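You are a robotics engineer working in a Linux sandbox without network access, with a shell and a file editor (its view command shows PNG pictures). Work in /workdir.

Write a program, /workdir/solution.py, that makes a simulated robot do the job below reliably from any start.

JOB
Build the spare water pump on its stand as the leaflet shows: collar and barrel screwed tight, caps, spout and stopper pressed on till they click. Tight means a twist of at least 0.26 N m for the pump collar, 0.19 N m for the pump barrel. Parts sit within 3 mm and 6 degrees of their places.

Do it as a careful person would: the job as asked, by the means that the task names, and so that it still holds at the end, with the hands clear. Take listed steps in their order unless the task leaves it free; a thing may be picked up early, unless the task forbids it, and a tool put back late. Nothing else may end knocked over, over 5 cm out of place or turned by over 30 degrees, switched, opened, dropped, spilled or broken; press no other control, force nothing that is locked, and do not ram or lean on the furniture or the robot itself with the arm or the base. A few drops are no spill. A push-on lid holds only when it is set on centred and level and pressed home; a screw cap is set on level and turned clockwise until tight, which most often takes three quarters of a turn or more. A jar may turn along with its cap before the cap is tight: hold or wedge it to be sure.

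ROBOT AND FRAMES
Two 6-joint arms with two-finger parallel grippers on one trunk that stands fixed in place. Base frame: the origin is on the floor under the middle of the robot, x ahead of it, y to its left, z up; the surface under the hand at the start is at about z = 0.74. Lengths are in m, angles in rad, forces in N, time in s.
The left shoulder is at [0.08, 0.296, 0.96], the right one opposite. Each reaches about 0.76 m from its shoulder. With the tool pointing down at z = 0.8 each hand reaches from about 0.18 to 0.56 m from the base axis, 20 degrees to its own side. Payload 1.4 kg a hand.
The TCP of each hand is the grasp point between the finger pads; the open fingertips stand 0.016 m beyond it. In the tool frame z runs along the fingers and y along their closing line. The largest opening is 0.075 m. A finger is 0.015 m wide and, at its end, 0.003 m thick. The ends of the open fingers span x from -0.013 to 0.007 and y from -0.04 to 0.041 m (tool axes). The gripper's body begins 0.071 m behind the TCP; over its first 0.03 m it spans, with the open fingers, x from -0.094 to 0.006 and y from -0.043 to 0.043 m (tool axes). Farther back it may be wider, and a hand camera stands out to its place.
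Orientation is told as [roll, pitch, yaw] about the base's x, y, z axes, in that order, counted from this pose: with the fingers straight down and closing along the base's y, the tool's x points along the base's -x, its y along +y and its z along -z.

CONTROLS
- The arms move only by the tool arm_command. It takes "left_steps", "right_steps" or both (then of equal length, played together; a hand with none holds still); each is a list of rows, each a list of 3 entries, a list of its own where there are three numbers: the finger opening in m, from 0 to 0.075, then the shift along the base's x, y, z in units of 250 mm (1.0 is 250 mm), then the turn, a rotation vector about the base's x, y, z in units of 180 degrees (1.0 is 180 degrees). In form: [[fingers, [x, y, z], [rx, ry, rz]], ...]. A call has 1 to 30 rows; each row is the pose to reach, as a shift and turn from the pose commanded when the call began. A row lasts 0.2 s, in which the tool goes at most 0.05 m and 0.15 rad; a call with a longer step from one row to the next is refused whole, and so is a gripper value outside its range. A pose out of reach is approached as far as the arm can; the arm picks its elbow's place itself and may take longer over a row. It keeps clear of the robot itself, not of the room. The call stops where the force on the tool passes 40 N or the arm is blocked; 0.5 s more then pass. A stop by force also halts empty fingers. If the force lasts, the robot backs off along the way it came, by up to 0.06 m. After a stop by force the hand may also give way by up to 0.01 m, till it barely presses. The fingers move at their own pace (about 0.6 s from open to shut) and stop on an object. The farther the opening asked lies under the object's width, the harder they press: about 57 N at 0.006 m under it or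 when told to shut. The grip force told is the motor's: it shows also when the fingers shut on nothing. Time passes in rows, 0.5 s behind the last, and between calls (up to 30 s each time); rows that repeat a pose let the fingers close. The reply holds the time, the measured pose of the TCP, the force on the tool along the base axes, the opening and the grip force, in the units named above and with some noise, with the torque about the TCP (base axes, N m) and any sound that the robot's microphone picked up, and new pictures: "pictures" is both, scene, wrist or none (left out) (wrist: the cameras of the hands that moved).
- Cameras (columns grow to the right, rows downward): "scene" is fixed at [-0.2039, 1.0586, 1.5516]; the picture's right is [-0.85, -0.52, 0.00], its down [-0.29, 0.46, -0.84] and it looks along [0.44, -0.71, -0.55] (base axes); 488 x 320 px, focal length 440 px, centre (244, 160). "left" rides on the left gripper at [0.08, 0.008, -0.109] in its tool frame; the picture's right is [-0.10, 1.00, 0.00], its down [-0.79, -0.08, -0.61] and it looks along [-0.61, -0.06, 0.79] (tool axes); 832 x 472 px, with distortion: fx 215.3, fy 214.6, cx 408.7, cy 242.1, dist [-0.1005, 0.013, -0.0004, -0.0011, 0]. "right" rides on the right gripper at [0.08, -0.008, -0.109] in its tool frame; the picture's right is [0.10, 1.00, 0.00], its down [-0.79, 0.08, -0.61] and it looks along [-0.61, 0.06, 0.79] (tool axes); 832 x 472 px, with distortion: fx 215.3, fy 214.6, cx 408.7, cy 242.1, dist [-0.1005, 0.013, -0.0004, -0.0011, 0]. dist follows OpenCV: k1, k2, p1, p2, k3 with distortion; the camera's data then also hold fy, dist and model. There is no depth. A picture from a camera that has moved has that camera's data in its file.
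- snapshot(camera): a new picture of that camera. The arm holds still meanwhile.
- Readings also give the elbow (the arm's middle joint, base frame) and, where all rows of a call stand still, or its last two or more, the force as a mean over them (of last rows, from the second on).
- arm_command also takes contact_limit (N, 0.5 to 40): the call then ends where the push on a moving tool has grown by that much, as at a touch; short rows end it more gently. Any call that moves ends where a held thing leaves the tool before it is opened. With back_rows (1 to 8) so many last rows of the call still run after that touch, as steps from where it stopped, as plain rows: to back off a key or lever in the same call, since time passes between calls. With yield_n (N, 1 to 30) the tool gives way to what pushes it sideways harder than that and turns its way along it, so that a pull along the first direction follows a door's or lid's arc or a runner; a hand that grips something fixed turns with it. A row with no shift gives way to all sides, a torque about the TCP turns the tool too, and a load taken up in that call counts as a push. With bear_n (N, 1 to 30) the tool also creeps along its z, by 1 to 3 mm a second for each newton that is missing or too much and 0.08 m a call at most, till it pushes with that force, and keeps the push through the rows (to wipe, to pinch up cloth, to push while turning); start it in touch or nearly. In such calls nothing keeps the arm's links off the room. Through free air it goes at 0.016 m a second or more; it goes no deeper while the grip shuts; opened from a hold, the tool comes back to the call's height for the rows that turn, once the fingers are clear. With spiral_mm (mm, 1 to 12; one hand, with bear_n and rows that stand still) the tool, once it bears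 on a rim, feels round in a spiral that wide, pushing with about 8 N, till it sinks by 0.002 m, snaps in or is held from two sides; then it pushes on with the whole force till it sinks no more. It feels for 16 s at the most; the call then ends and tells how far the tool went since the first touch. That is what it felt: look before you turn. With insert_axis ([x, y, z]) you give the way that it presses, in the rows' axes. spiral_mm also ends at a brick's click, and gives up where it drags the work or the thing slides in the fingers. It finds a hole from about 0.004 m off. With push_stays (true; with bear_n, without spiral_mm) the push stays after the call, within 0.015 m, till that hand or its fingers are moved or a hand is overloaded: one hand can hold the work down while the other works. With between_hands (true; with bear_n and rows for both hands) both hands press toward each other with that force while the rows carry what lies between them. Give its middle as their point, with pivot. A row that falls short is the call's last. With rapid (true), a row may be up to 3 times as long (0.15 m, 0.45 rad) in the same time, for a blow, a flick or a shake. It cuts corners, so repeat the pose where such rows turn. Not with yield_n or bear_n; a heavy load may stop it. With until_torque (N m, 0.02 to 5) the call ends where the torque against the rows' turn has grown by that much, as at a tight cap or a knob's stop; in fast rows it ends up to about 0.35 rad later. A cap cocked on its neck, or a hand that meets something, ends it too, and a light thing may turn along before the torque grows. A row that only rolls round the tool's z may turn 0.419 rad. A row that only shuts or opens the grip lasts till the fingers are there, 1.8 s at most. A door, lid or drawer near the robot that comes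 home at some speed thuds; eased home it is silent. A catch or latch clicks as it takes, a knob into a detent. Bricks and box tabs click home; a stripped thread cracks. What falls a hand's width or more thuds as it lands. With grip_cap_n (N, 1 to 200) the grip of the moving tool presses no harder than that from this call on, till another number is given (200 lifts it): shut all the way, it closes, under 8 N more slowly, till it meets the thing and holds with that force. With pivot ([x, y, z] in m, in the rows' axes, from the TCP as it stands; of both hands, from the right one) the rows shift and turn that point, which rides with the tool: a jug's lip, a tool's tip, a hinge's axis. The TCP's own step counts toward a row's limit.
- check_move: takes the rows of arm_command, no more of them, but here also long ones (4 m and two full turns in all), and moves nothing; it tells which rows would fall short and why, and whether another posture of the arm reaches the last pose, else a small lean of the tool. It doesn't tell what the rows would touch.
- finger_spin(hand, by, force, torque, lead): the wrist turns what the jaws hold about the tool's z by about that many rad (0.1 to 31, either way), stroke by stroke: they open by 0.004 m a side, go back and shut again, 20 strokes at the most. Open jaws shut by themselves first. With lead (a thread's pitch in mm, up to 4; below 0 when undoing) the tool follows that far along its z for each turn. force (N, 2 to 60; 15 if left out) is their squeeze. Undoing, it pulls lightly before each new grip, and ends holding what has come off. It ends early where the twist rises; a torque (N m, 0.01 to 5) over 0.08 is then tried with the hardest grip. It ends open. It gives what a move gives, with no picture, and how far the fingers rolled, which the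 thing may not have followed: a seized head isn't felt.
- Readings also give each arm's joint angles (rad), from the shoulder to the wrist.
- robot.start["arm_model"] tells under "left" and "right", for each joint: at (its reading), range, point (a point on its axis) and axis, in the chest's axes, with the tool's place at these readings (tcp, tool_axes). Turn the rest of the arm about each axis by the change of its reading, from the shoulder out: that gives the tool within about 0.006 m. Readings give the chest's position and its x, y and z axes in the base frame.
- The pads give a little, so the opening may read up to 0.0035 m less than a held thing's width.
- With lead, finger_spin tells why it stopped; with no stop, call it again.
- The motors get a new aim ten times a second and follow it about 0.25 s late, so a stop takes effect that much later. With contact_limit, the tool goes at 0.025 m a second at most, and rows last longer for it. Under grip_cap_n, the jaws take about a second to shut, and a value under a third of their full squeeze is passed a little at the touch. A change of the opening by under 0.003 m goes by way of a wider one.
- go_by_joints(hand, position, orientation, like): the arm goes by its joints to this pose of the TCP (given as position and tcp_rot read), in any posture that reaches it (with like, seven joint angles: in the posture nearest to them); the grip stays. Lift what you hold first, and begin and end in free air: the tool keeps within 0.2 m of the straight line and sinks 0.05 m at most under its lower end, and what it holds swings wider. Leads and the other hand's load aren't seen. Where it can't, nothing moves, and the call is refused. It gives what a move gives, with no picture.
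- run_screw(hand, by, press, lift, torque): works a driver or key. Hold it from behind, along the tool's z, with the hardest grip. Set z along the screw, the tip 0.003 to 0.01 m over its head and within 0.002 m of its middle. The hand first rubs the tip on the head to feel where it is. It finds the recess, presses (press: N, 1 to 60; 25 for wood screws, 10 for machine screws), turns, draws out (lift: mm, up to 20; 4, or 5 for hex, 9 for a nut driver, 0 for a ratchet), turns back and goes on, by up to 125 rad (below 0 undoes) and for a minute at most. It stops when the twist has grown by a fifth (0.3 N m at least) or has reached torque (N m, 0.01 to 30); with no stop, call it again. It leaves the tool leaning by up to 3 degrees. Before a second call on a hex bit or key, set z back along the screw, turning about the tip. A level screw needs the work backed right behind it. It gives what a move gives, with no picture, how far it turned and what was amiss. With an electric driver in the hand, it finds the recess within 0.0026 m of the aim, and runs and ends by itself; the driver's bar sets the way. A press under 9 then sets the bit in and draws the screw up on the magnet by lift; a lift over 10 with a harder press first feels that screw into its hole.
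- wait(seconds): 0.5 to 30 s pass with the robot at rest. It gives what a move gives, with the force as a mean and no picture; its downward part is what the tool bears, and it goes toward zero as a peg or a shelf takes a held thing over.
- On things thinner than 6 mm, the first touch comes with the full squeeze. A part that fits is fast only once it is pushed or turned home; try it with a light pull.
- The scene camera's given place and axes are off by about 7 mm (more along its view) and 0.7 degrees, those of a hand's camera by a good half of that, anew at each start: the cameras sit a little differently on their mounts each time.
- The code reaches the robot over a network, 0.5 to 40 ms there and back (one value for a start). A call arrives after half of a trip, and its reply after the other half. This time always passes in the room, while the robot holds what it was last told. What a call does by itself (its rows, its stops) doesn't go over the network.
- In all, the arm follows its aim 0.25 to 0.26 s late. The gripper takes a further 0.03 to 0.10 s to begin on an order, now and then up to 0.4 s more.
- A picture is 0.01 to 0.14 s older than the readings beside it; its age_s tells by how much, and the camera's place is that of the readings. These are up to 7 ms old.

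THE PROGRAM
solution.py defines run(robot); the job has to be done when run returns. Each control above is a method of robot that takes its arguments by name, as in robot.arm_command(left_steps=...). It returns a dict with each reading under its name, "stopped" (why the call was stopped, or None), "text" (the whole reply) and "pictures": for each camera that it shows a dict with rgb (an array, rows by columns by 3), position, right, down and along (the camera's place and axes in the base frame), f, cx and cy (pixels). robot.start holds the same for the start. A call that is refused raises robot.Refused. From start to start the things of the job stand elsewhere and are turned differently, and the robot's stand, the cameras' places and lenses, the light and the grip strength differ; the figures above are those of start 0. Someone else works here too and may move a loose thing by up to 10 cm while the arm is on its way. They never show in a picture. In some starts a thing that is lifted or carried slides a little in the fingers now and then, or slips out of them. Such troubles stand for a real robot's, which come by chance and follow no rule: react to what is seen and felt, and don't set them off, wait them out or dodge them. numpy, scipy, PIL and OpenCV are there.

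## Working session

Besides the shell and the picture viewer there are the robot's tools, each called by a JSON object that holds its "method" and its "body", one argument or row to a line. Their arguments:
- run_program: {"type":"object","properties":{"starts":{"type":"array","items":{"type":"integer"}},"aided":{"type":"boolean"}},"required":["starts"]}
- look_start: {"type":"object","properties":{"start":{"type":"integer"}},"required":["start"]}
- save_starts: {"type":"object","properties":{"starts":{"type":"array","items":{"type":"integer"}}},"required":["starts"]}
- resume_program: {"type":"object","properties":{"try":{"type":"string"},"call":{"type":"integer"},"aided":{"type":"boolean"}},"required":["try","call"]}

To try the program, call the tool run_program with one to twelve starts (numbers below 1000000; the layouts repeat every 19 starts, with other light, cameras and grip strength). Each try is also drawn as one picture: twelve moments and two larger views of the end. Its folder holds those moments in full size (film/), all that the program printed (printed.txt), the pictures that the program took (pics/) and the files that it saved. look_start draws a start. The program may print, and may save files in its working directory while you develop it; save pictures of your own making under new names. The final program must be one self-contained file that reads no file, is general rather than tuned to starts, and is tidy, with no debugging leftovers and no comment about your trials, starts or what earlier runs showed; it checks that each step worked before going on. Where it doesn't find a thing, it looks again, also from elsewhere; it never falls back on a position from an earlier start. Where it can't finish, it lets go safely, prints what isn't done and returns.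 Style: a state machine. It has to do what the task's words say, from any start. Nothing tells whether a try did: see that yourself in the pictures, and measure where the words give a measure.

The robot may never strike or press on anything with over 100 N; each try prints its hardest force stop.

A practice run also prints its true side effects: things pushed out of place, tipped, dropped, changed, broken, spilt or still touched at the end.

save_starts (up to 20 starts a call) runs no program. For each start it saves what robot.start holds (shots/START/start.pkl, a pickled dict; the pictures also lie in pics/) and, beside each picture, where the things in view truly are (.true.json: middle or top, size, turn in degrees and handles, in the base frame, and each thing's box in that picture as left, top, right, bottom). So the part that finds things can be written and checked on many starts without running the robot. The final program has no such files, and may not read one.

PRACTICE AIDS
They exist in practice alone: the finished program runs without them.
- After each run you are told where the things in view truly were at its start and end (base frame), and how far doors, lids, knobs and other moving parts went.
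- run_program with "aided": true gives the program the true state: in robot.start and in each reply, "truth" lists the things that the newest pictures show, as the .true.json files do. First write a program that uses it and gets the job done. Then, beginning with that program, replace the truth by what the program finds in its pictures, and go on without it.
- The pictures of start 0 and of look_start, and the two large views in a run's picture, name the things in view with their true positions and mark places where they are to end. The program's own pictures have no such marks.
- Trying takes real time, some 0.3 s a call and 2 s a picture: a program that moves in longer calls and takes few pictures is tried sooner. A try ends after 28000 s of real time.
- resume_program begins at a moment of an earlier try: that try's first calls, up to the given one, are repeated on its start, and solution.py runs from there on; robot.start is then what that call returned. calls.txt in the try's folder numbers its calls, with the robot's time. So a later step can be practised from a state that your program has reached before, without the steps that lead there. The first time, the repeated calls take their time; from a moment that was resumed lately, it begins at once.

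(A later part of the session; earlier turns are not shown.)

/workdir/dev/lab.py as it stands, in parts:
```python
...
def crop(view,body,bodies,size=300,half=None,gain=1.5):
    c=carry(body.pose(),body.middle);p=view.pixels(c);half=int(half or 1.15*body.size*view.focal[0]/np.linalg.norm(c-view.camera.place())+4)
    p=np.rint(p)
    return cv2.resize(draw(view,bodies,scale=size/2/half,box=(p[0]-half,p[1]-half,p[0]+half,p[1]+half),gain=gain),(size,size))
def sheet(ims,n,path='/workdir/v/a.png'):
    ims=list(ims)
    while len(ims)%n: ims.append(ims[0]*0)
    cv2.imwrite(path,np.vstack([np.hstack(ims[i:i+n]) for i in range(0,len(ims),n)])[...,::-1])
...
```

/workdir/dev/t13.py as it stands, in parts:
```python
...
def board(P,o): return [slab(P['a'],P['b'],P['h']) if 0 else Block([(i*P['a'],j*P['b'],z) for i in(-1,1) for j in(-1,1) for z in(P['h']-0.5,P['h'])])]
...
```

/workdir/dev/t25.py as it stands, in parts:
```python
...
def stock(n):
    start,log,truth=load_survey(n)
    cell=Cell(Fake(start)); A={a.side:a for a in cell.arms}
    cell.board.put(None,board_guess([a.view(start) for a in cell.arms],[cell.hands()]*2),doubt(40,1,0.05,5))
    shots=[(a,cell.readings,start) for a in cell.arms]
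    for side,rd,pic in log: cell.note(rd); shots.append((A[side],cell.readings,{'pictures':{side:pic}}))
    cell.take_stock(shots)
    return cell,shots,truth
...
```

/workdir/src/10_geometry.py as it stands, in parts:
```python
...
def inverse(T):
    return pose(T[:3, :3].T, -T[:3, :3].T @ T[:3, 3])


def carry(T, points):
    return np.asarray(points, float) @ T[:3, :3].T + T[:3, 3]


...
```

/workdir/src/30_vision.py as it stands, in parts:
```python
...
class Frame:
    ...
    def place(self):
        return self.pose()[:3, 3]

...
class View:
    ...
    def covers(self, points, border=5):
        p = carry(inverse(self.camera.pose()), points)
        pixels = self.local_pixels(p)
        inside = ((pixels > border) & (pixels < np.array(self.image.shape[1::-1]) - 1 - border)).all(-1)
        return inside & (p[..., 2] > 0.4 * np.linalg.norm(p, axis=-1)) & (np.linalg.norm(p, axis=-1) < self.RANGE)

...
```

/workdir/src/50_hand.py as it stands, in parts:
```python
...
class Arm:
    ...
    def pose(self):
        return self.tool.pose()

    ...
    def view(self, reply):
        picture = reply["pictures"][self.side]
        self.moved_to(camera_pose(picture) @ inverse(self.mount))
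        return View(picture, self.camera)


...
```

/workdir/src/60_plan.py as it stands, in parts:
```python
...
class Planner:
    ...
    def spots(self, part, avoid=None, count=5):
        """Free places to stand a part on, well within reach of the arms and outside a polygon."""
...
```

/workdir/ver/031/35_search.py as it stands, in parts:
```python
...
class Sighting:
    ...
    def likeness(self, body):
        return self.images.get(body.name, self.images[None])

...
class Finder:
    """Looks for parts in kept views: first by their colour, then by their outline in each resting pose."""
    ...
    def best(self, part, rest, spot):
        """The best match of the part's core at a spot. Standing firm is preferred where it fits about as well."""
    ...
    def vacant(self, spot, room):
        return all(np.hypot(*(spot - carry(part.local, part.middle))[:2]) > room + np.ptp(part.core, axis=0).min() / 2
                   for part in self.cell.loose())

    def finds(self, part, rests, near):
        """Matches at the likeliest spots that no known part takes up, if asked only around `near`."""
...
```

{"method": "look_start", "body": {
  "start": 37
}}

```text
time_s: 0.0
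left_position: [0.2918, 0.4118, 0.9733]
left_tcp_rot: [0.014, 0.017, 0.004]
left_contact_force: [0.0, 0.0, -0.1]
left_wrist_torque: [0.02, 0.0, 0.04]
left_finger_gap: 0.075
left_gripper_force: 0.0
left_joint angles: [-0.375, 0.106, 0.0, 1.744, 1.304, 1.59, -0.372]
left_elbow: [0.1055, 0.316, 1.2215]
right_position: [0.3321, -0.2118, 0.9761]
right_tcp_rot: [0.014, -0.004, 0.0]
right_contact_force: [0.3, 0.6, -0.4]
right_wrist_torque: [0.0, -0.02, 0.0]
right_finger_gap: 0.0751
right_gripper_force: 0.0
right_joint angles: [0.267, 0.208, 0.0, 1.611, 1.316, 1.559, 0.267]
right_elbow: [0.1319, -0.2808, 1.2171]
chest position: [-0.0001, -0.0002, 0.96]
chest axes: [[1.0, -0.0004, 0.0], [0.0004, 1.0, 0.0], [0.0, 0.0, 1.0]]
pictures: runs/032_start37/pics/000_scene.png, runs/032_start37/pics/000_right.png, runs/032_start37/pics/000_left.png
```

View /workdir/runs/032_start37/pics/000_right.png

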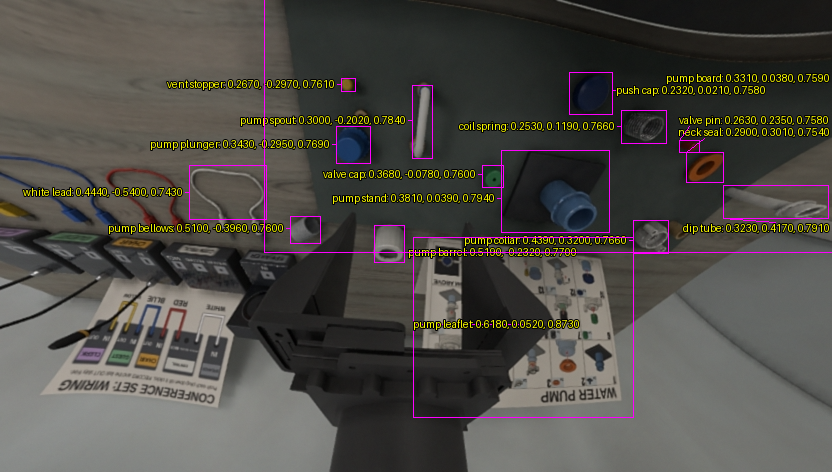

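```bash
cd /workdir/dev; cat > t50.py <<'EOF'
from t25 import *
keep={}
S=Finder.search
def search(self,parts,near=None): keep['f']=self; S(self,parts,near)
Finder.search=search
cell,shots,truth=stock(18); F=keep['f']; b=cell.parts['bellows']; print(b.pose()[:3,3]); b.known=False; B=cell.board.pose()
for i,rest in enumerate(b.rests):
    print(i,[carry(B,s)[:2].round(2).tolist() for s in F.spots(b,carry(rest,b.middle)[2]-3*MM) if F.vacant(s,0)][:14])
    for f in sorted(F.finds(b,[rest],None),key=merit)[-3:]: print('  ',round(f.score,2),carry(B@f.place,b.middle))
spot=carry(inverse(B),[0.51,-0.396,0.749])*[1,1,0]; f=F.best(b,b.rests[2],spot); print(f.score,carry(B@f.place,b.middle),(B@f.place)[:3,2])
b.local=f.place; ims=[]
for s in F.sightings:
    if s.view.covers(b.place()):
        ims.append(crop(s.view,b,[],half=40)); ims.append(crop(s.view,b,[b],half=40)); v=copy.copy(s.view); v.image=np.dstack([s.likeness(b)]*3); ims.append(crop(v,b,[],half=40,gain=1))
sheet(ims,6)
EOF
python t50.py
```

```text
Traceback (most recent call last):
  File "/workdir/dev/t50.py", line 6, in <module>
    cell,shots,truth=stock(18); F=keep['f']; b=cell.parts['bellows']; print(b.pose()[:3,3]); b.known=False; B=cell.board.pose()
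                     ~~~~~^^^^
  File "/workdir/dev/t25.py", line 9, in stock
    cell.take_stock(shots)
    ~~~~~~~~~~~~~~~^^^^^^^
  File "/workdir/src/50_hand.py", line 357, in take_stock
    fit_board(view, self.board, self.hands())
    ~~~~~~~~~^^^^^^^^^^^^^^^^^^^^^^^^^^^^^^^^
  File "/workdir/src/35_search.py", line 48, in fit_board
    border = max(cv2.findContours(area, cv2.RETR_EXTERNAL, cv2.CHAIN_APPROX_NONE)[0], key=cv2.contourArea)
ValueError: max() iterable argument is empty
```

View /workdir/v/a.png

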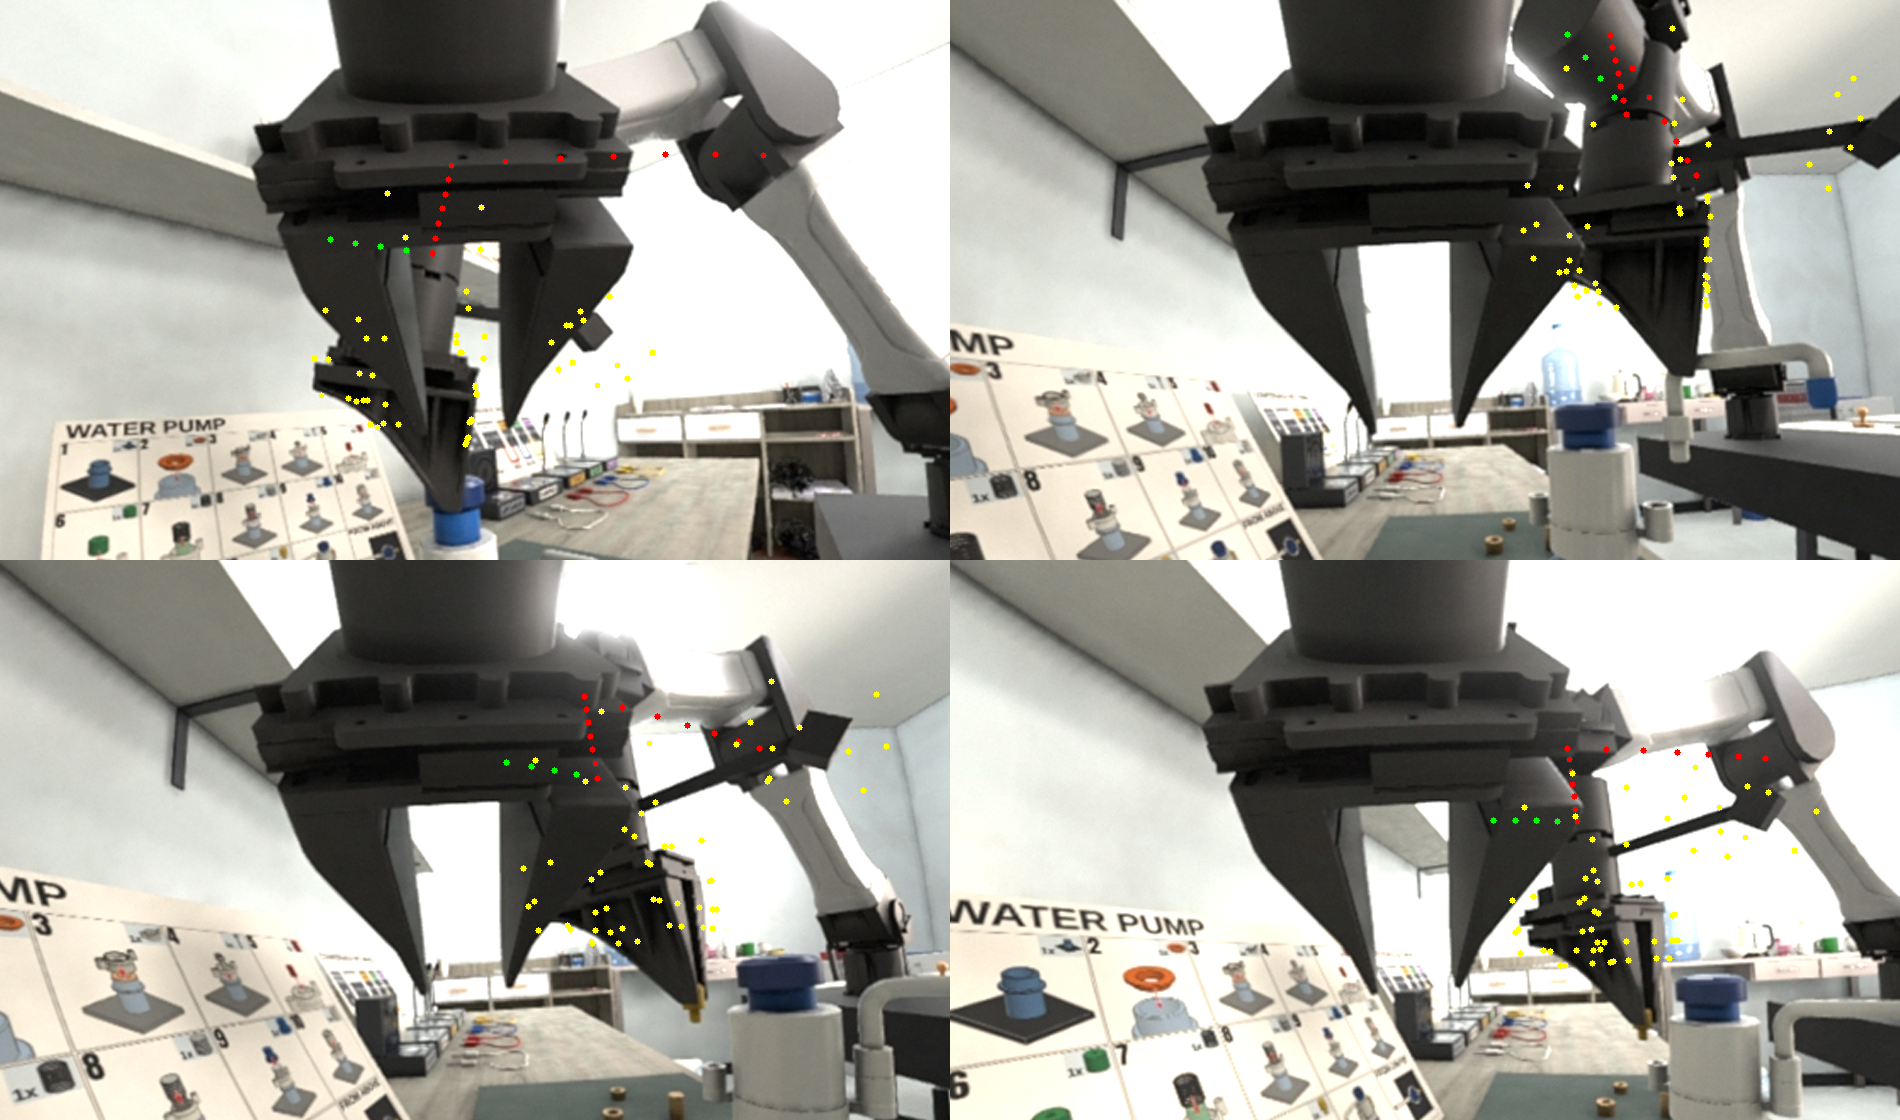

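```bash
cd /workdir; ls; wc -l src/*; ls runs ver | head -100
```

```text
ck
dev
old
pics
runs
shots
solution.py
src
start0
tab.py
v
ver
   229 src/10_geometry.py
   112 src/20_parts.py
   357 src/30_vision.py
   225 src/35_search.py
   116 src/40_arm.py
   368 src/50_hand.py
   438 src/60_plan.py
   390 src/70_job.py
  2235 total
runs:
002_start1
003_start0
004_start0
005_start0
006_start0
008_start0
009_start0
010_start0
010_start1
011_start0
012_start0
013_start0
014_start0
014_start1
015_start0
016_start0
017_start0
018_start0
019_start0
020_start0
021_start0
022_start0
023_start0
024_start0
024_start2
025_start0
026_start0
026_start1
026_start2
026_start3
026_start4
026_start5
026_start6
026_start7
026_start8
026_start9
027_start10
027_start11
027_start12
027_start13
027_start14
027_start15
027_start16
027_start17
027_start18
028_start0
029_start0
029_start5
030_start0
031_start20
031_start21
031_start22
031_start23
031_start25
031_start29
031_start31
031_start33
031_start34
032_start37

ver:
031
```

```bash
cd /workdir; cat src/10_geometry* src/20_parts* src/30_vision*
```

```text
import copy
import functools
import heapq
import itertools
import os
import re
from collections import Counter, namedtuple

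for _name in ("OMP_NUM_THREADS", "OPENBLAS_NUM_THREADS"):
    os.environ.setdefault(_name, "1")

import cv2
import numpy as np
from scipy.spatial import ConvexHull, cKDTree

MM = 0.001
DEG = np.pi / 180
UP = np.array([0.0, 0.0, 1.0])


# ---------------------------------------------------------------- poses

def turn(w):
    return cv2.Rodrigues(np.asarray(w, float))[0]


def rotvec(R):
    w = np.array([R[2, 1] - R[1, 2], R[0, 2] - R[2, 0], R[1, 0] - R[0, 1]]) / 2
    sine, cosine = np.linalg.norm(w), (np.trace(R) - 1) / 2
    if cosine < -0.99:
        return cv2.Rodrigues(np.ascontiguousarray(R))[0].ravel()
    return w * np.arctan2(sine, cosine) / max(sine, 1e-12)


def pose(R=None, t=(0, 0, 0)):
    T = np.eye(4)
    if R is not None:
        T[:3, :3] = R
    T[:3, 3] = t
    return T


def shift(x=0.0, y=0.0, z=0.0):
    return pose(t=(x, y, z))


def lifted(T, height):
    return shift(z=height) @ T


def inverse(T):
    return pose(T[:3, :3].T, -T[:3, :3].T @ T[:3, 3])


def carry(T, points):
    return np.asarray(points, float) @ T[:3, :3].T + T[:3, 3]


def about(point, w):
    """The motion that turns by the rotation vector w about a point."""
    R = turn(w)
    return pose(R, point - R @ point)


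def unit(v):
    return v / np.maximum(np.linalg.norm(v, axis=-1, keepdims=True), 1e-12)


def swing(a, b):
    """The shortest rotation vector that takes direction a to direction b."""
    w = np.cross(a, b)
    return unit(w) * np.arctan2(np.linalg.norm(w), np.dot(a, b))


def wrap(angle):
    return (angle + np.pi) % (2 * np.pi) - np.pi


def heading(v):
    return np.arctan2(v[1], v[0])


def tilt(T):
    return np.arccos(np.clip(T[2, 2], -1, 1))


def adjoint(T):
    """Takes a small motion (shift, turn) in the frame T to the base frame."""
    A = np.zeros((6, 6))
    A[:3, :3] = A[3:, 3:] = T[:3, :3]
    A[:3, 3:] = np.cross(T[:3, 3], T[:3, :3].T).T
    return A


def grid(xs, ys, z=0.0):
    return np.stack(np.meshgrid(xs, ys, [z], indexing="ij"), -1)[:, :, 0]


def ramp(value, zero, one):
    return np.clip((value - zero) / (one - zero), 0, 1)


def hand_axes(yaw, pitch=0.0, roll=0.0):
    """Tool axes in the robot's roll, pitch and yaw; a negative pitch points the fingers ahead."""
    return turn([0, 0, yaw]) @ turn([0, pitch, 0]) @ turn([roll, 0, 0]) @ np.diag([-1.0, 1, -1])


# ---------------------------------------------------------------- solids

class Lathe:
    """A turned solid. The profile (r, z in mm) runs outward along the foot, up, and back in."""

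    def __init__(self, profile, place=None, rims=True, tint=None):
        self.corners = np.array(profile, float) * MM
        self.sides = np.roll(self.corners, -1, 0) - self.corners
        self.normals = unit(self.sides[:, ::-1] * [1, -1])
        self.place = np.eye(4) if place is None else place
        self.rims, self.tint = rims, tint
        r, z = self.corners.T
        self.hull = carry(self.place, [(x * r.max(), y * r.max(), h) for x in (-1, 1) for y in (-1, 1)
                                       for h in (z.min(), z.max())])

    def skin(self, step):
        """Points all over the surface that doesn't face the axis."""
        rings = np.vstack([corner + np.linspace(0, 1, int(np.linalg.norm(side) / step) + 2)[:, None] * side
                           for corner, side, normal in zip(self.corners, self.sides, self.normals) if normal[0] > -0.5])
        return carry(self.place, [(r * np.cos(a), r * np.sin(a), z) for r, z in np.unique(rings.round(6), axis=0)
                                  for a in np.linspace(0, 2 * np.pi, 4 * int(1.6 * r / step + 2), endpoint=False)])

    def contour(self, eye, step):
        """Points, tangents and outward directions of the edges seen from eye, unhidden or not."""
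        eye = carry(inverse(self.place), eye)
        reach, bearing = np.hypot(eye[0], eye[1]) + 1e-9, heading(eye)
        found = [np.zeros((0, 7))]
        for i, (r, z) in enumerate(self.corners):
            before, after = self.normals[i - 1], self.normals[i]
            bend = np.arctan2(before[0] * after[1] - before[1] * after[0], before @ after)
            if self.rims and r > 0.1 * MM and bend > 0.05:
                a = np.linspace(0, 2 * np.pi, max(12, int(2 * np.pi * r / step)), endpoint=False)
                seen = [n[0] * (reach * np.cos(a - bearing) - r) + n[1] * (eye[2] - z) > 0
                        for n in (before, after)]
                crease = seen[0] & seen[1] & (bend > 1.2) & (before[0] + after[0] < 0)
                out = before + after
                rows = np.column_stack([a, r + 0 * a, z + 0 * a, 0 * a, 0 * a, out[0] + 0 * a,
                                        np.where(crease, 0, out[1])])
                found.append(rows[(seen[0] != seen[1]) | crease])
            count = int(round(np.linalg.norm(self.sides[i]) / step))
            if after[0] > 0.1 and count:
                cosine = (after[0] * r + after[1] * (z - eye[2])) / (after[0] * reach)
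                if abs(cosine) < 1:
                    line = self.corners[i] + (np.arange(count)[:, None] + 0.5) / count * self.sides[i]
                    for a in (bearing + np.arccos(cosine), bearing - np.arccos(cosine)):
                        found.append(np.column_stack([np.full(count, a), line,
                                                      np.tile([*self.sides[i], *after], (count, 1))]))
        rows = np.vstack(found)
        radial = np.column_stack([np.cos(rows[:, 0]), np.sin(rows[:, 0]), 0 * rows[:, 0]])
        points, along, out = (radial * rows[:, k:k + 1] + UP * rows[:, k + 1:k + 2] for k in (1, 3, 5))
        along = np.where(along.any(1)[:, None], unit(along), np.cross(UP, radial))
        R = self.place[:3, :3]
        return carry(self.place, points), along @ R.T, out @ R.T

    def hit(self, start, way):
        """How far each ray goes before it meets the surface."""
        p, d = carry(inverse(self.place), start), way @ self.place[:3, :3]
        dd, pd, pp = ((u[:, :2] * v[:, :2]).sum(1)[:, None] for u, v in ((d, d), (p, d), (p, p)))
        (r, z), (dr, dz) = self.corners.T, self.sides.T
        with np.errstate(all="ignore"):
            level = (z - p[:, 2:]) / d[:, 2:]
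            radius = np.sqrt(dd * level ** 2 + 2 * pd * level + pp)
            hits = [np.where((dz == 0) & ((radius - r) * (radius - r - dr) < 0), level, np.inf)]
            u, w = r + dr / dz * (p[:, 2:] - z), dr / dz * d[:, 2:]
            a, b = dd - w * w, pd - u * w
            root = np.sqrt(b * b - a * (pp - u * u))
            for t in ((-b - root) / a, (-b + root) / a):
                share = (p[:, 2:] + t * d[:, 2:] - z) / dz
                hits.append(np.where((share > 0) & (share < 1) & (r + dr / 2 > 0), t, np.inf))
        hits = np.hstack(hits)
        return np.where(hits > 0.6 * MM, hits, np.inf).min(1)


class Block:
    """A convex solid given by its corners in mm. If lengthwise, its cuts across z make no outline."""

    def __init__(self, corners, tint=None, spacing=1, lengthwise=False):
        self.hull = np.array(corners, float) * MM
        hull = ConvexHull(self.hull)
        self.planes, self.tint, self.spacing = hull.equations, tint, spacing
        self.triangles = self.hull[hull.simplices]
        self.edges = [(np.delete(hull.simplices[i], k), i, j) for i, row in enumerate(hull.neighbors)
                      for k, j in enumerate(row) if i < j]
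        if lengthwise:
            self.edges = [edge for edge in self.edges if np.ptp(self.hull[edge[0], 2]) or self.hull[edge[0][0], 2] > 0]

    def skin(self, step):
        points = []
        for triangle in self.triangles:
            lengths = np.linalg.norm(triangle - np.roll(triangle, 1, 0), axis=1)
            a, b, c = np.roll(triangle, 2 - lengths.argmax(), 0)
            u, v = np.meshgrid(*[np.linspace(0, 1, int(np.linalg.norm(end - a) / step / self.spacing) + 2)
                                 for end in (b, c)])
            points.append(a + u[u + v < 1.001, None] * (b - a) + v[u + v < 1.001, None] * (c - a))
        return np.unique(np.vstack(points).round(3), axis=0)

    def contour(self, eye, step):
        seen = self.planes[:, :3] @ eye + self.planes[:, 3] > 0
        found = [np.zeros((0, 9))]
        for ends, i, j in self.edges:
            a, b = self.hull[ends]
            count = int(np.linalg.norm(b - a) / step / self.spacing)
            if seen[i] != seen[j] and count:
                line = a + (np.arange(count)[:, None] + 0.5) / count * (b - a)
                out = self.planes[i, :3] + self.planes[j, :3]
                found.append(np.hstack([line, np.tile([*unit(b - a), *out], (count, 1))]))
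        return np.split(np.vstack(found), 3, axis=1)

    def hit(self, start, way):
        outside, rate = start @ self.planes[:, :3].T + self.planes[:, 3], way @ self.planes[:, :3].T
        t = -outside / np.where(np.abs(rate) < 1e-9, 1e-9, rate)
        enter = np.where(rate <= -1e-9, t, 0).max(1)
        leave = np.where(rate > -1e-9, t, np.inf).min(1)
        return np.where(leave > enter + 0.6 * MM, enter, np.inf)


def pipe(path, radius):
    """Short cylinders along a path (mm)."""
    path = np.array(path, float)
    return [Lathe([(0, 0), (radius, 0), (radius, length), (0, length)],
                  pose(turn(swing(UP, unit(b - a))), a * MM), rims=False)
            for a, b in zip(path, path[1:]) for length in [np.linalg.norm(b - a)]]


# ---------------------------------------------------------------- the kit

TABLE, BOARD_TOP = 0.740, 0.749
LIGHT, DARK, BLUE = (0.33, 0.33, 0.33), (-0.33, -0.33, -0.33), (-0.7, 0.0, 0.8)
SPOUT_SOCKET, VENT_SOCKET = shift(0, -39.5 * MM, 13.6 * MM), shift(0, 37.8 * MM, 13.6 * MM)

# A finger's cuts across the tool's z: z, back edge, inner face, outer face.
FINGER = ((15.9, -5, 0.3, 2.7), (-12, -32.3, 0.7, 7.8), (-36, -59.2, 1.5, 17.5), (-50, -78, 1.5, 24))


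def cup(radius, height, hole=0.0, floor=0.0, chamfer=1.2):
    """A round part with a chamfered top, and a hole that goes down to `floor`."""
    inside = [(hole, height), (hole, floor), (0, floor)] if hole else [(0, height)]
    outside = [(0, 0), (radius, 0), (radius, height - chamfer), (radius - chamfer, height)]
    return [(hole, 0)] + outside[1:] + inside[:1] if hole and not floor else outside + inside


def spout_solids():
    """The spout stands on its plug and points along -y."""
    bend = [(9.7 * np.cos(a), 49 + 9.7 * np.sin(a)) for a in np.linspace(0, np.pi / 2, 4)]
    path = [(0, 0, 27)] + [(0, y - 9.7, z) for y, z in bend] + [(0, -60.6 - y, z) for y, z in bend[::-1]]
    return pipe(path + [(0, -70.3, 44)], 5.1) + [
        Lathe([(0, 0), (5, 0), (5, 13.3), (8, 13.3), (8, 27), (0, 27)]),
        Lathe([(0, 30.5), (6.5, 30.5), (6.5, 44), (0, 44)], shift(0, -70.3 * MM), tint=BLUE)]


def box(x, y, z, **options):
    return Block([(i, j, k) for i in x for j in y for k in z], **options)


@functools.lru_cache(64)
def finger_solids(gap, levels=FINGER[:3]):
    """Both fingers in the tool's frame."""
    return [Block([(x, side * (gap / 2 / MM + y), z) for z, back, inner, outer in pair
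                   for x, y in ((6, inner), (6, outer), (back, inner), (back + 0.6 * (outer - 2.7), 0.86 * outer))],
                  lengthwise=True)
            for side in (1, -1) for pair in zip(levels, levels[1:])]


@functools.lru_cache(64)
def hand_solids(gap):
    """What lies behind the fingers: their roots, the rack, the gripper's body, the wrist and the camera."""
    width = max(46, gap / 2 / MM + 26)
    return finger_solids(gap, FINGER[2:]) + [
        box((-84, 6), (-width, width), (-72, -50)), box((-94, 6), (-43, 43), (-102, -71)),
        box((-76, -12), (-32, 32), (-190, -102)), 
        Block([(x, y, z) for x, z in ((99, -95), (113, -114), (80, -145), (58, -122)) for y in (-30, 30)]),
        box((-12, 65), (-20, 20), (-135, -100))]


@functools.lru_cache(16)
def hand_skin(gap):
    return np.vstack([solid.skin(12 * MM) for solid in finger_solids(gap) + hand_solids(gap)])


BOARD_SIZE, PLATE = np.array([409.5, 159.0]) * MM, np.array([69.6, 59.3, 11]) * MM
BOARD = [box((-409.5, 409.5), (-159, 159), (-0.4, 0), spacing=2)]
HOLDERS = [Lathe(cup(radius, height), shift(x * MM, y * MM))
           for x, y, radius, height in ((-330.5, 90.1, 13, 30), (320.6, -29.3, 9, 11.5),
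                                        (240.3, 0.2, 10.6, 16.4), (240.3, -70, 8, 30))]
SPOUT_HOLDER = shift(240.3 * MM, 0.2 * MM, 3 * MM)
LEAFLET = [Block([(x, y, z) for x in (-210.5, 210.5) for y, z in ((-96.3, 4), (54.8, 265.4), (96.3, 4))], spacing=2.5)]

# Redness and blueness against the board; the other parts are white or grey.
HUES = {"stand": (-0.17, 0.28), "seal": (0.67, -0.7), "pin": (1.11, -0.08), "plunger": (-0.49, 0.51),
        "valve cap": (-0.53, -0.34), "push cap": (-0.17, 0.45), "stopper": (0.28, -0.97)}
SHAPES = {
    "stand": ([Lathe([(19, 11), (24, 11), (24, 63.1), (30.2, 63.1), (30.2, 66.1), (24.1, 66.1), (24.1, 89), (23, 90), (19, 90)]),
               box((-69.6, 69.6), (-59.3, 59.3), (0, 11), tint=DARK, spacing=1.5)], (-0.5, 0.1, 0.7)),
    "seal": ([Lathe([(12.7, 0), (18, 0), (18, 8.8), (23.7, 8.8), (23.7, 10.8), (12.7, 10.8)])], (0.8, 0.0, -0.7)),
    "tube": ([Lathe([(0, 0), (7.6, 0), (7.6, 70), (13.6, 70), (13.6, 73.5), (10.6, 73.5), (10.6, 83.5), (7.3, 83.5), (7.3, 74), (0, 74)])], LIGHT),
    "pin": ([Lathe(cup(6.5, 18, chamfer=1.2))], (0.9, -0.5, -0.4)),
    "spring": ([Lathe(cup(16.3, 34.3, 14.4, chamfer=0.4))], LIGHT),
    "bellows": ([Lathe([(18, 0), (20.1, 0), (20.1, 37.9), (18.3, 39.7), (0, 39.7), (0, 37), (18, 37)])], LIGHT),
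    "plunger": ([Lathe([(20.5, 0), (23.5, 0), (23.5, 8.8), (16.8, 8.8), (16.8, 39.2), (16.2, 39.8), (0, 39.8), (0, 6.5), (20.5, 6.5)])], BLUE),
    "collar": ([Lathe([(25, 0), (28.5, 0), (28.5, 19.5), (27.7, 20.3), (23.8, 20.3), (23.8, 28.9), (23.2, 29.5), (20.9, 29.5), (20.9, 19.4), (8.1, 19.4), (8.1, 16.4), (25, 16.4)]),
                Lathe(cup(8.5, 20, 5.4, 2, 0.5), SPOUT_SOCKET), Lathe(cup(6.9, 20, 3.8, 2, 0.5), VENT_SOCKET)], LIGHT),
    "valve cap": ([Lathe([(11, 0), (13.4, 0), (13.4, 21.9), (12.4, 22.9), (2.2, 22.9), (2.2, 19), (11, 19)])], (-0.7, 0.9, -0.2)),
    "barrel": ([Lathe([(25, 0), (27.6, 0), (27.6, 48.5), (26.1, 50), (17.4, 50), (17.4, 46.5), (25, 46.5)])], LIGHT),
    "push cap": ([Lathe([(17.2, 0), (21.5, 0), (21.5, 13), (18, 16.6), (0, 16.6), (0, 10), (17.2, 10)])], (-0.6, -0.4, 1.0)),
    "spout": (spout_solids(), LIGHT),
    "stopper": ([Lathe([(0, 0), (3.3, 0), (3.3, 8.7), (6.8, 8.7), (6.8, 22.2), (5, 24), (0, 24)])], (0.5, 0.4, -0.9)),
}


class Step(namedtuple("Step", "name joint host seat mouth grip width early slack")):
    """One step of the leaflet. Heights are those of the part's foot over the stand's foot.

    The part goes onto its `host`, touches the pump first at `mouth` and ends at `seat`. The pads take it
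    `grip` over its foot, where it is `width` wide, and let it go `early` over its seat. Within `slack` of
< truncated lines 322-409 >

    def attach(self, parent, sigma=np.zeros(6)):
        """Give the frame a new parent without moving it, and doubt its place a little more."""
        change = np.eye(len(self.belief.spread))
        change[self.slot] = adjoint(inverse(self.pose())) @ (self.rates() - parent.rates())
        self.belief.spread = change @ self.belief.spread @ change.T
        self.parent, self.local = parent, inverse(parent.pose()) @ self.pose()
        self.belief.loosen(self, sigma)

    def nudge(self, step):
        self.local = self.local @ pose(turn(step[3:]), step[:3])

    def pose(self):
        return self.parent.pose() @ self.local if self.parent else self.local

    def place(self):
        return self.pose()[:3, 3]

    def frozen(self, parent):
        """A copy that stays where the frame is now, as seen from `parent`."""
        still = copy.copy(self)
        still.parent, still.local = parent, inverse(parent.pose()) @ self.pose()
        return still

    def rates(self):
        """How the frame moves in the base frame as the belief's state changes."""
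        rates = self.parent.rates() if self.parent else np.zeros((6, len(self.belief.spread)))
        rates[:, self.slot] += adjoint(self.pose())
        return rates


class Body(Frame):
    """A frame with a shape, a colour, and an outline that is true to `blur` pixels and matches by `least` or more."""

    def __init__(self, belief, name, solids, tint, parent=None, blur=0.15):
        super().__init__(belief, parent)
        self.name, self.tint, self.blur, self.known = name, tint, blur, False
        self.least = 0.14 if name == "stand" else 0.22
        self.shape(solids)

    def shape(self, solids):
        self.solids = solids
        corners = np.vstack([solid.hull for solid in solids])
        self.middle = (corners.min(0) + corners.max(0)) / 2
        self.size = np.linalg.norm(corners - self.middle, axis=1).max()

    def skin(self):
        return np.vstack([solid.skin(5 * MM) for solid in self.solids])


class Part(Body):
    """A body that is handled. `rests` are its stable poses on a level surface, upright first."""

    def __init__(self, belief, name, parent):
        super().__init__(belief, name, *SHAPES[name], parent)
        self.round = len(self.solids) == 1
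        self.core = self.skin if name == "spout" else self.solids[0].skin(5 * MM)
        self.rests, self.radius = [np.eye(4)], self.core[self.core[:, 2] < self.core[:, 2].min() + MM, 0].max()
        centre, planes = self.core.mean(0), ConvexHull(self.core).equations
        heights = -(planes[:, :3] @ centre + planes[:, 3])
        stable = ((centre + planes[:, :3] * heights[:, None]) @ planes[:, :3].T + planes[:, 3]).max(1) < 1e-6
        stable &= (heights < 0.95 * np.linalg.norm(self.core - centre, axis=1).max()) & (name != "stand")
        for *down, offset in planes[stable][heights[stable].argsort()]:
            down = np.array(down if name == "spout" else [np.hypot(*down[:2]), 0, down[2]])
            if all(down @ rest[2, :3] > -0.8 for rest in self.rests):
                rest = pose(turn(swing(down + [1e-6, 0, 0], -UP)), (0, 0, -offset))
                self.rests.append(pose(t=-carry(rest, self.middle) * [1, 1, 0]) @ rest)


# ---------------------------------------------------------------- pictures

def camera_pose(picture):
    u, _, v = np.linalg.svd(np.column_stack([picture[key] for key in ("right", "down", "along")]))
    return pose(u @ v, picture["position"])


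def sample(image, pixels):
    pixels = pixels.astype(np.float32)
    return np.float32(cv2.remap(image, pixels[..., 0], pixels[..., 1], cv2.INTER_CUBIC,
                                borderMode=cv2.BORDER_REPLICATE))


def hidden(eye, points, bodies):
    """Which points lie behind any of the bodies; the camera's own housing hides nothing."""
    length, way = np.linalg.norm(eye - points, axis=1) - 0.045, unit(eye - points)
    behind = np.zeros(len(points), bool)
    for body in bodies:
        T = body.pose()
        offset = carry(T, body.middle) - points
        nearest = np.clip((offset * way).sum(1), 0, length)[:, None] * way
        near = (np.linalg.norm(offset - nearest, axis=1) < body.size) & ~behind
        if near.any():
            start, ray = carry(inverse(T), points[near]), way[near] @ T[:3, :3]
            behind[near] = np.min([solid.hit(start, ray) for solid in body.solids], axis=0) < length[near]
    return behind


class Outline:
    """Visible edge points of a body: in space, in the picture, their normals and colour weights."""

    def __init__(self, points, pixels, normals, tints, total):
        self.points, self.pixels, self.normals, self.tints, self.total = points, pixels, normals, tints, total

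    def __len__(self):
        return len(self.points)


class View:
    """One picture and the frame of the camera that took it."""

    RANGE = 0.62

    def __init__(self, picture, camera):
        self.image = np.ascontiguousarray(picture["rgb"])
        self.camera = camera
        self.focal = np.array([picture["f"], picture.get("fy", picture["f"])])
        self.centre = np.array([picture["cx"], picture["cy"]])
        self.lens = np.array(picture.get("dist", np.zeros(5)), float)

    def local_pixels(self, p):
        x, y = (p[..., k] / np.maximum(p[..., 2], MM) for k in (0, 1))
        k1, k2, p1, p2, _ = self.lens
        r2 = x * x + y * y
        k = 1 + k1 * r2 + k2 * r2 * r2
        return np.stack([x * k + 2 * p1 * x * y + p2 * (r2 + 2 * x * x),
                         y * k + p1 * (r2 + 2 * y * y) + 2 * p2 * x * y], -1) * self.focal + self.centre

    def pixels(self, points):
        return self.local_pixels(carry(inverse(self.camera.pose()), points))

    def covers(self, points, border=5):
        p = carry(inverse(self.camera.pose()), points)
        pixels = self.local_pixels(p)
        inside = ((pixels > border) & (pixels < np.array(self.image.shape[1::-1]) - 1 - border)).all(-1)
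        return inside & (p[..., 2] > 0.4 * np.linalg.norm(p, axis=-1)) & (np.linalg.norm(p, axis=-1) < self.RANGE)

    def hidden(self, points, bodies):
        return hidden(self.camera.place(), points, bodies)

    def shows(self, points, blockers):
        flat = points.reshape(-1, 3)
        seen = self.covers(flat)
        seen[seen] = ~self.hidden(flat[seen], blockers)
        return seen.reshape(points.shape[:-1])

    def outline(self, body, others=(), spacing=2.5):
        T, eye = body.pose(), self.camera.place()
        step = spacing * max(np.linalg.norm(carry(T, body.middle) - eye), 0.08) / self.focal[0]
        pieces = [solid.contour(carry(inverse(T), eye), step) for solid in body.solids]
        tints = np.vstack([np.tile(body.tint if solid.tint is None else solid.tint, (len(piece[0]), 1))
                           for solid, piece in zip(body.solids, pieces)])
        points, along, out = (np.vstack(column) @ T[:3, :3].T for column in zip(*pieces))
        points += T[:3, 3]
        keep = ~self.hidden(points, [body])
        total = keep.sum()
        keep &= self.covers(points) & (np.linalg.norm(np.cross(along, unit(eye - points)), axis=1) > 0.25)
        keep[keep] = ~self.hidden(points[keep], [other for other in others if other is not body])
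        points, along, out = points[keep], along[keep], out[keep]
        pixels = self.pixels(points)
        normals = unit(self.pixels(points + 1e-4 * along) - pixels)[:, ::-1] * [1, -1]
        normals *= np.sign(((self.pixels(points + 1e-4 * out) - pixels) * normals).sum(1))[:, None]
        return Outline(points, pixels, normals, tints[keep], total)

    def edges(self, outline, reach):
        """For each outline point the offset (pixels) and strength of the likeliest edge along its normal."""
        steps = np.arange(-reach - 1, reach + 1.01, 0.5)
        across = steps[None, :, None] * outline.normals[:, None]
        sideways = outline.normals[:, ::-1] * [1, -1]
        colours = sum(sample(self.image, (outline.pixels + k * sideways)[:, None] + across) for k in (-1, 0, 1)) / 3
        level = (colours * outline.tints[:, None]).sum(2)
        fall = level[:, :-2] - level[:, 2:]
        fall = np.maximum(fall, -0.15 * fall)
        peak = (fall[:, 1:-1] >= fall[:, :-2]) & (fall[:, 1:-1] >= fall[:, 2:])
        merit = peak * np.sqrt(fall[:, 1:-1]) * np.exp(-0.5 * (steps[2:-2] / (0.8 * reach)) ** 2)
        best, rows = merit.argmax(1) + 1, np.arange(len(outline))
        a, b, c = (fall[rows, best + k] for k in (-1, 0, 1))
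        offset = steps[1:-1][best] + np.clip(0.25 * (a - c) / np.minimum(a - 2 * b + c, -1e-6), -0.25, 0.25)
        return offset, b * (merit.max(1) > 0)

    def matches(self, outline, reach, likeness=None):
        """How well the outline fits the picture (up to 1) for each shift of up to `reach` pixels.

        With an image of how like the body each pixel's colour is, only edges of that colour count."""
        pick = np.unique(np.linspace(0, len(outline) - 1, 120).astype(int))
        pixels = np.rint(outline.pixels[pick]).astype(int)
        corner, size = pixels.min(0) - reach - 3, np.ptp(pixels, axis=0) + 2 * reach + 7

        def patch(image):
            return cv2.GaussianBlur(cv2.getRectSubPix(image, size, corner + (size - 1) / 2, patchType=cv2.CV_32F),
                                    (0, 0), 0.8)

        def slope(tint):
            level, trust = patch(self.image) @ np.float32(tint), 1
            if likeness is not None:
                like = patch(likeness)
                level, trust = level + 0.1 * like, ramp(cv2.dilate(like, np.ones((5, 5))), -60, 130) ** (1 / 3)
            fall = np.stack([cv2.Sobel(level, -1, 1, 0), cv2.Sobel(level, -1, 0, 1)]) / -8
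            return trust * fall / np.sqrt((fall ** 2).sum(0) + 3.0 ** 2)

        tints = list(map(tuple, outline.tints[pick].tolist()))
        slopes, side = {tint: slope(tint) for tint in set(tints)}, 2 * reach + 1
        score = np.zeros((side, side), np.float32)
        for (u, v), normal, tint in zip(pixels - corner - reach, outline.normals[pick].tolist(), tints):
            across, down = slopes[tint][:, v:v + side, u:u + side]
            cosine = np.maximum(across * normal[0] + down * normal[1], 0)
            score += cosine * cosine * cosine
        return score / len(pick)

    def levers(self, points, directions):
        """Pixels that each point goes along its direction for a small motion in the base frame."""
        pixels = self.pixels(points)
        gain = np.stack([((self.pixels(points + 1e-6 * axis) - pixels) * directions).sum(1) / 1e-6
                         for axis in np.eye(3)], 1)
        return np.hstack([gain, np.cross(points, gain)])

    def relative_rates(self, body):
        return body.rates() - self.camera.rates()

    def clear(self, body, others):
        """Whether the body is near, well inside the picture and hardly hidden."""
        outline, sight = self.outline(body, others), carry(inverse(self.camera.pose()), body.place())
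        return len(outline) > 0.7 * outline.total and np.linalg.norm(sight) < min(0.36, 1.6 * sight[2])

    def locate(self, body, others):
        """Move the belief to the body's outline, if that is where the belief allows; tells how well it shows."""
        outline = self.outline(body, others)
        if len(outline) < max(12, 0.2 * outline.total):
            return None
        belief = body.belief
        rates = self.levers(np.tile(outline.points.mean(0), (2, 1)), np.eye(2)) @ self.relative_rates(body)
        spread = rates @ belief.spread @ rates.T + np.eye(2)
        reach = int(min(64, 3.5 * np.sqrt(spread.diagonal().max()) + 1))
        shifts = np.dstack(np.meshgrid(*[np.arange(-reach, reach + 1)] * 2))
        distance = (shifts @ np.linalg.inv(spread) * shifts).sum(2)
        score = self.matches(outline, reach)
        best = np.unravel_index((score - 0.008 * distance).argmax(), score.shape)
        if score[best] > body.least and reach > 6:
            belief.observe(rates, shifts[best], 1.5)
        return score[best]

    def choose(self, body, places, others, margin, least=0.0, reach=10):
        """Move the body to the one of some places in its parent's frame that shows clearly better than its own.

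        Tells whether there was one."""
        places, scores, shares = [body.local] + places, [], []
        for body.local in places:
            outline = self.outline(body, others)
            shares.append(len(outline) / max(outline.total, 1))
            scores.append(self.matches(outline, reach).max() if len(outline) > 12 and shares[-1] > 0.2 else 0)
        scores = scores * ramp(np.array(shares), 0, 0.9 * shares[0] + 0.01)
        better = scores[0] > 0 and scores.max() > max(least, scores[0] + margin)
        body.local = places[scores.argmax() if better else 0]
        return better

    def evidence(self, body, others, reach):
        """What the edges near the body's outline say: information, pull, and the share that agrees."""
        outline = self.outline(body, others)
        if len(outline) < 8:
            return 0, 0, 0.0
        offset, strength = self.edges(outline, reach)
        weight = np.minimum(strength / 15, 1) ** 2 / (1 + (offset / (0.3 * reach)) ** 2) ** 2 / max(0.5, reach - 4) ** 2
        middle = outline.points.mean(0)
        rates = adjoint(pose(t=-middle)) @ self.relative_rates(body)
        levers = np.column_stack([self.levers(outline.points, outline.normals) @ adjoint(pose(t=middle)),
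                                  np.ones(len(outline))])
        information, pull = levers.T @ (levers * weight[:, None]), levers.T @ (weight * offset)
        # No outline is trusted beyond a slight shift, turn and swelling of all its edges.
        blur = body.blur * np.linalg.norm(middle - self.camera.place()) / self.focal[0]
        slack = np.array([blur] * 3 + [max(0.1 * DEG, blur / body.size)] * 3 + [body.blur]) ** 2
        damp = np.linalg.inv(np.eye(7) + information * slack)
        agreed = np.mean((np.abs(offset) < 1) & (strength > 4))
        return rates.T @ (damp @ information)[:6, :6] @ rates, rates.T @ (damp @ pull)[:6], agreed

    def fit(self, bodies, others, reaches=(4, 3, 2.5, 2, 1.5)):
        """Bring the belief in line with the bodies' outlines; tells how much of each agrees."""
        belief = self.camera.belief
        moved, agreed = np.zeros(len(belief.spread)), {}
        for reach in reaches:
            information, pull = np.zeros_like(belief.spread), np.zeros_like(moved)
            for body in bodies:
                more, harder, agreed[body] = self.evidence(body, others, reach)
                if reach > 2 or agreed[body] > 0.35:
                    information, pull = information + more, pull + harder
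            total = belief.solve(information, pull, moved)
            belief.nudge(total - moved)
            moved = total
        belief.learn(information)
        return agreed
```

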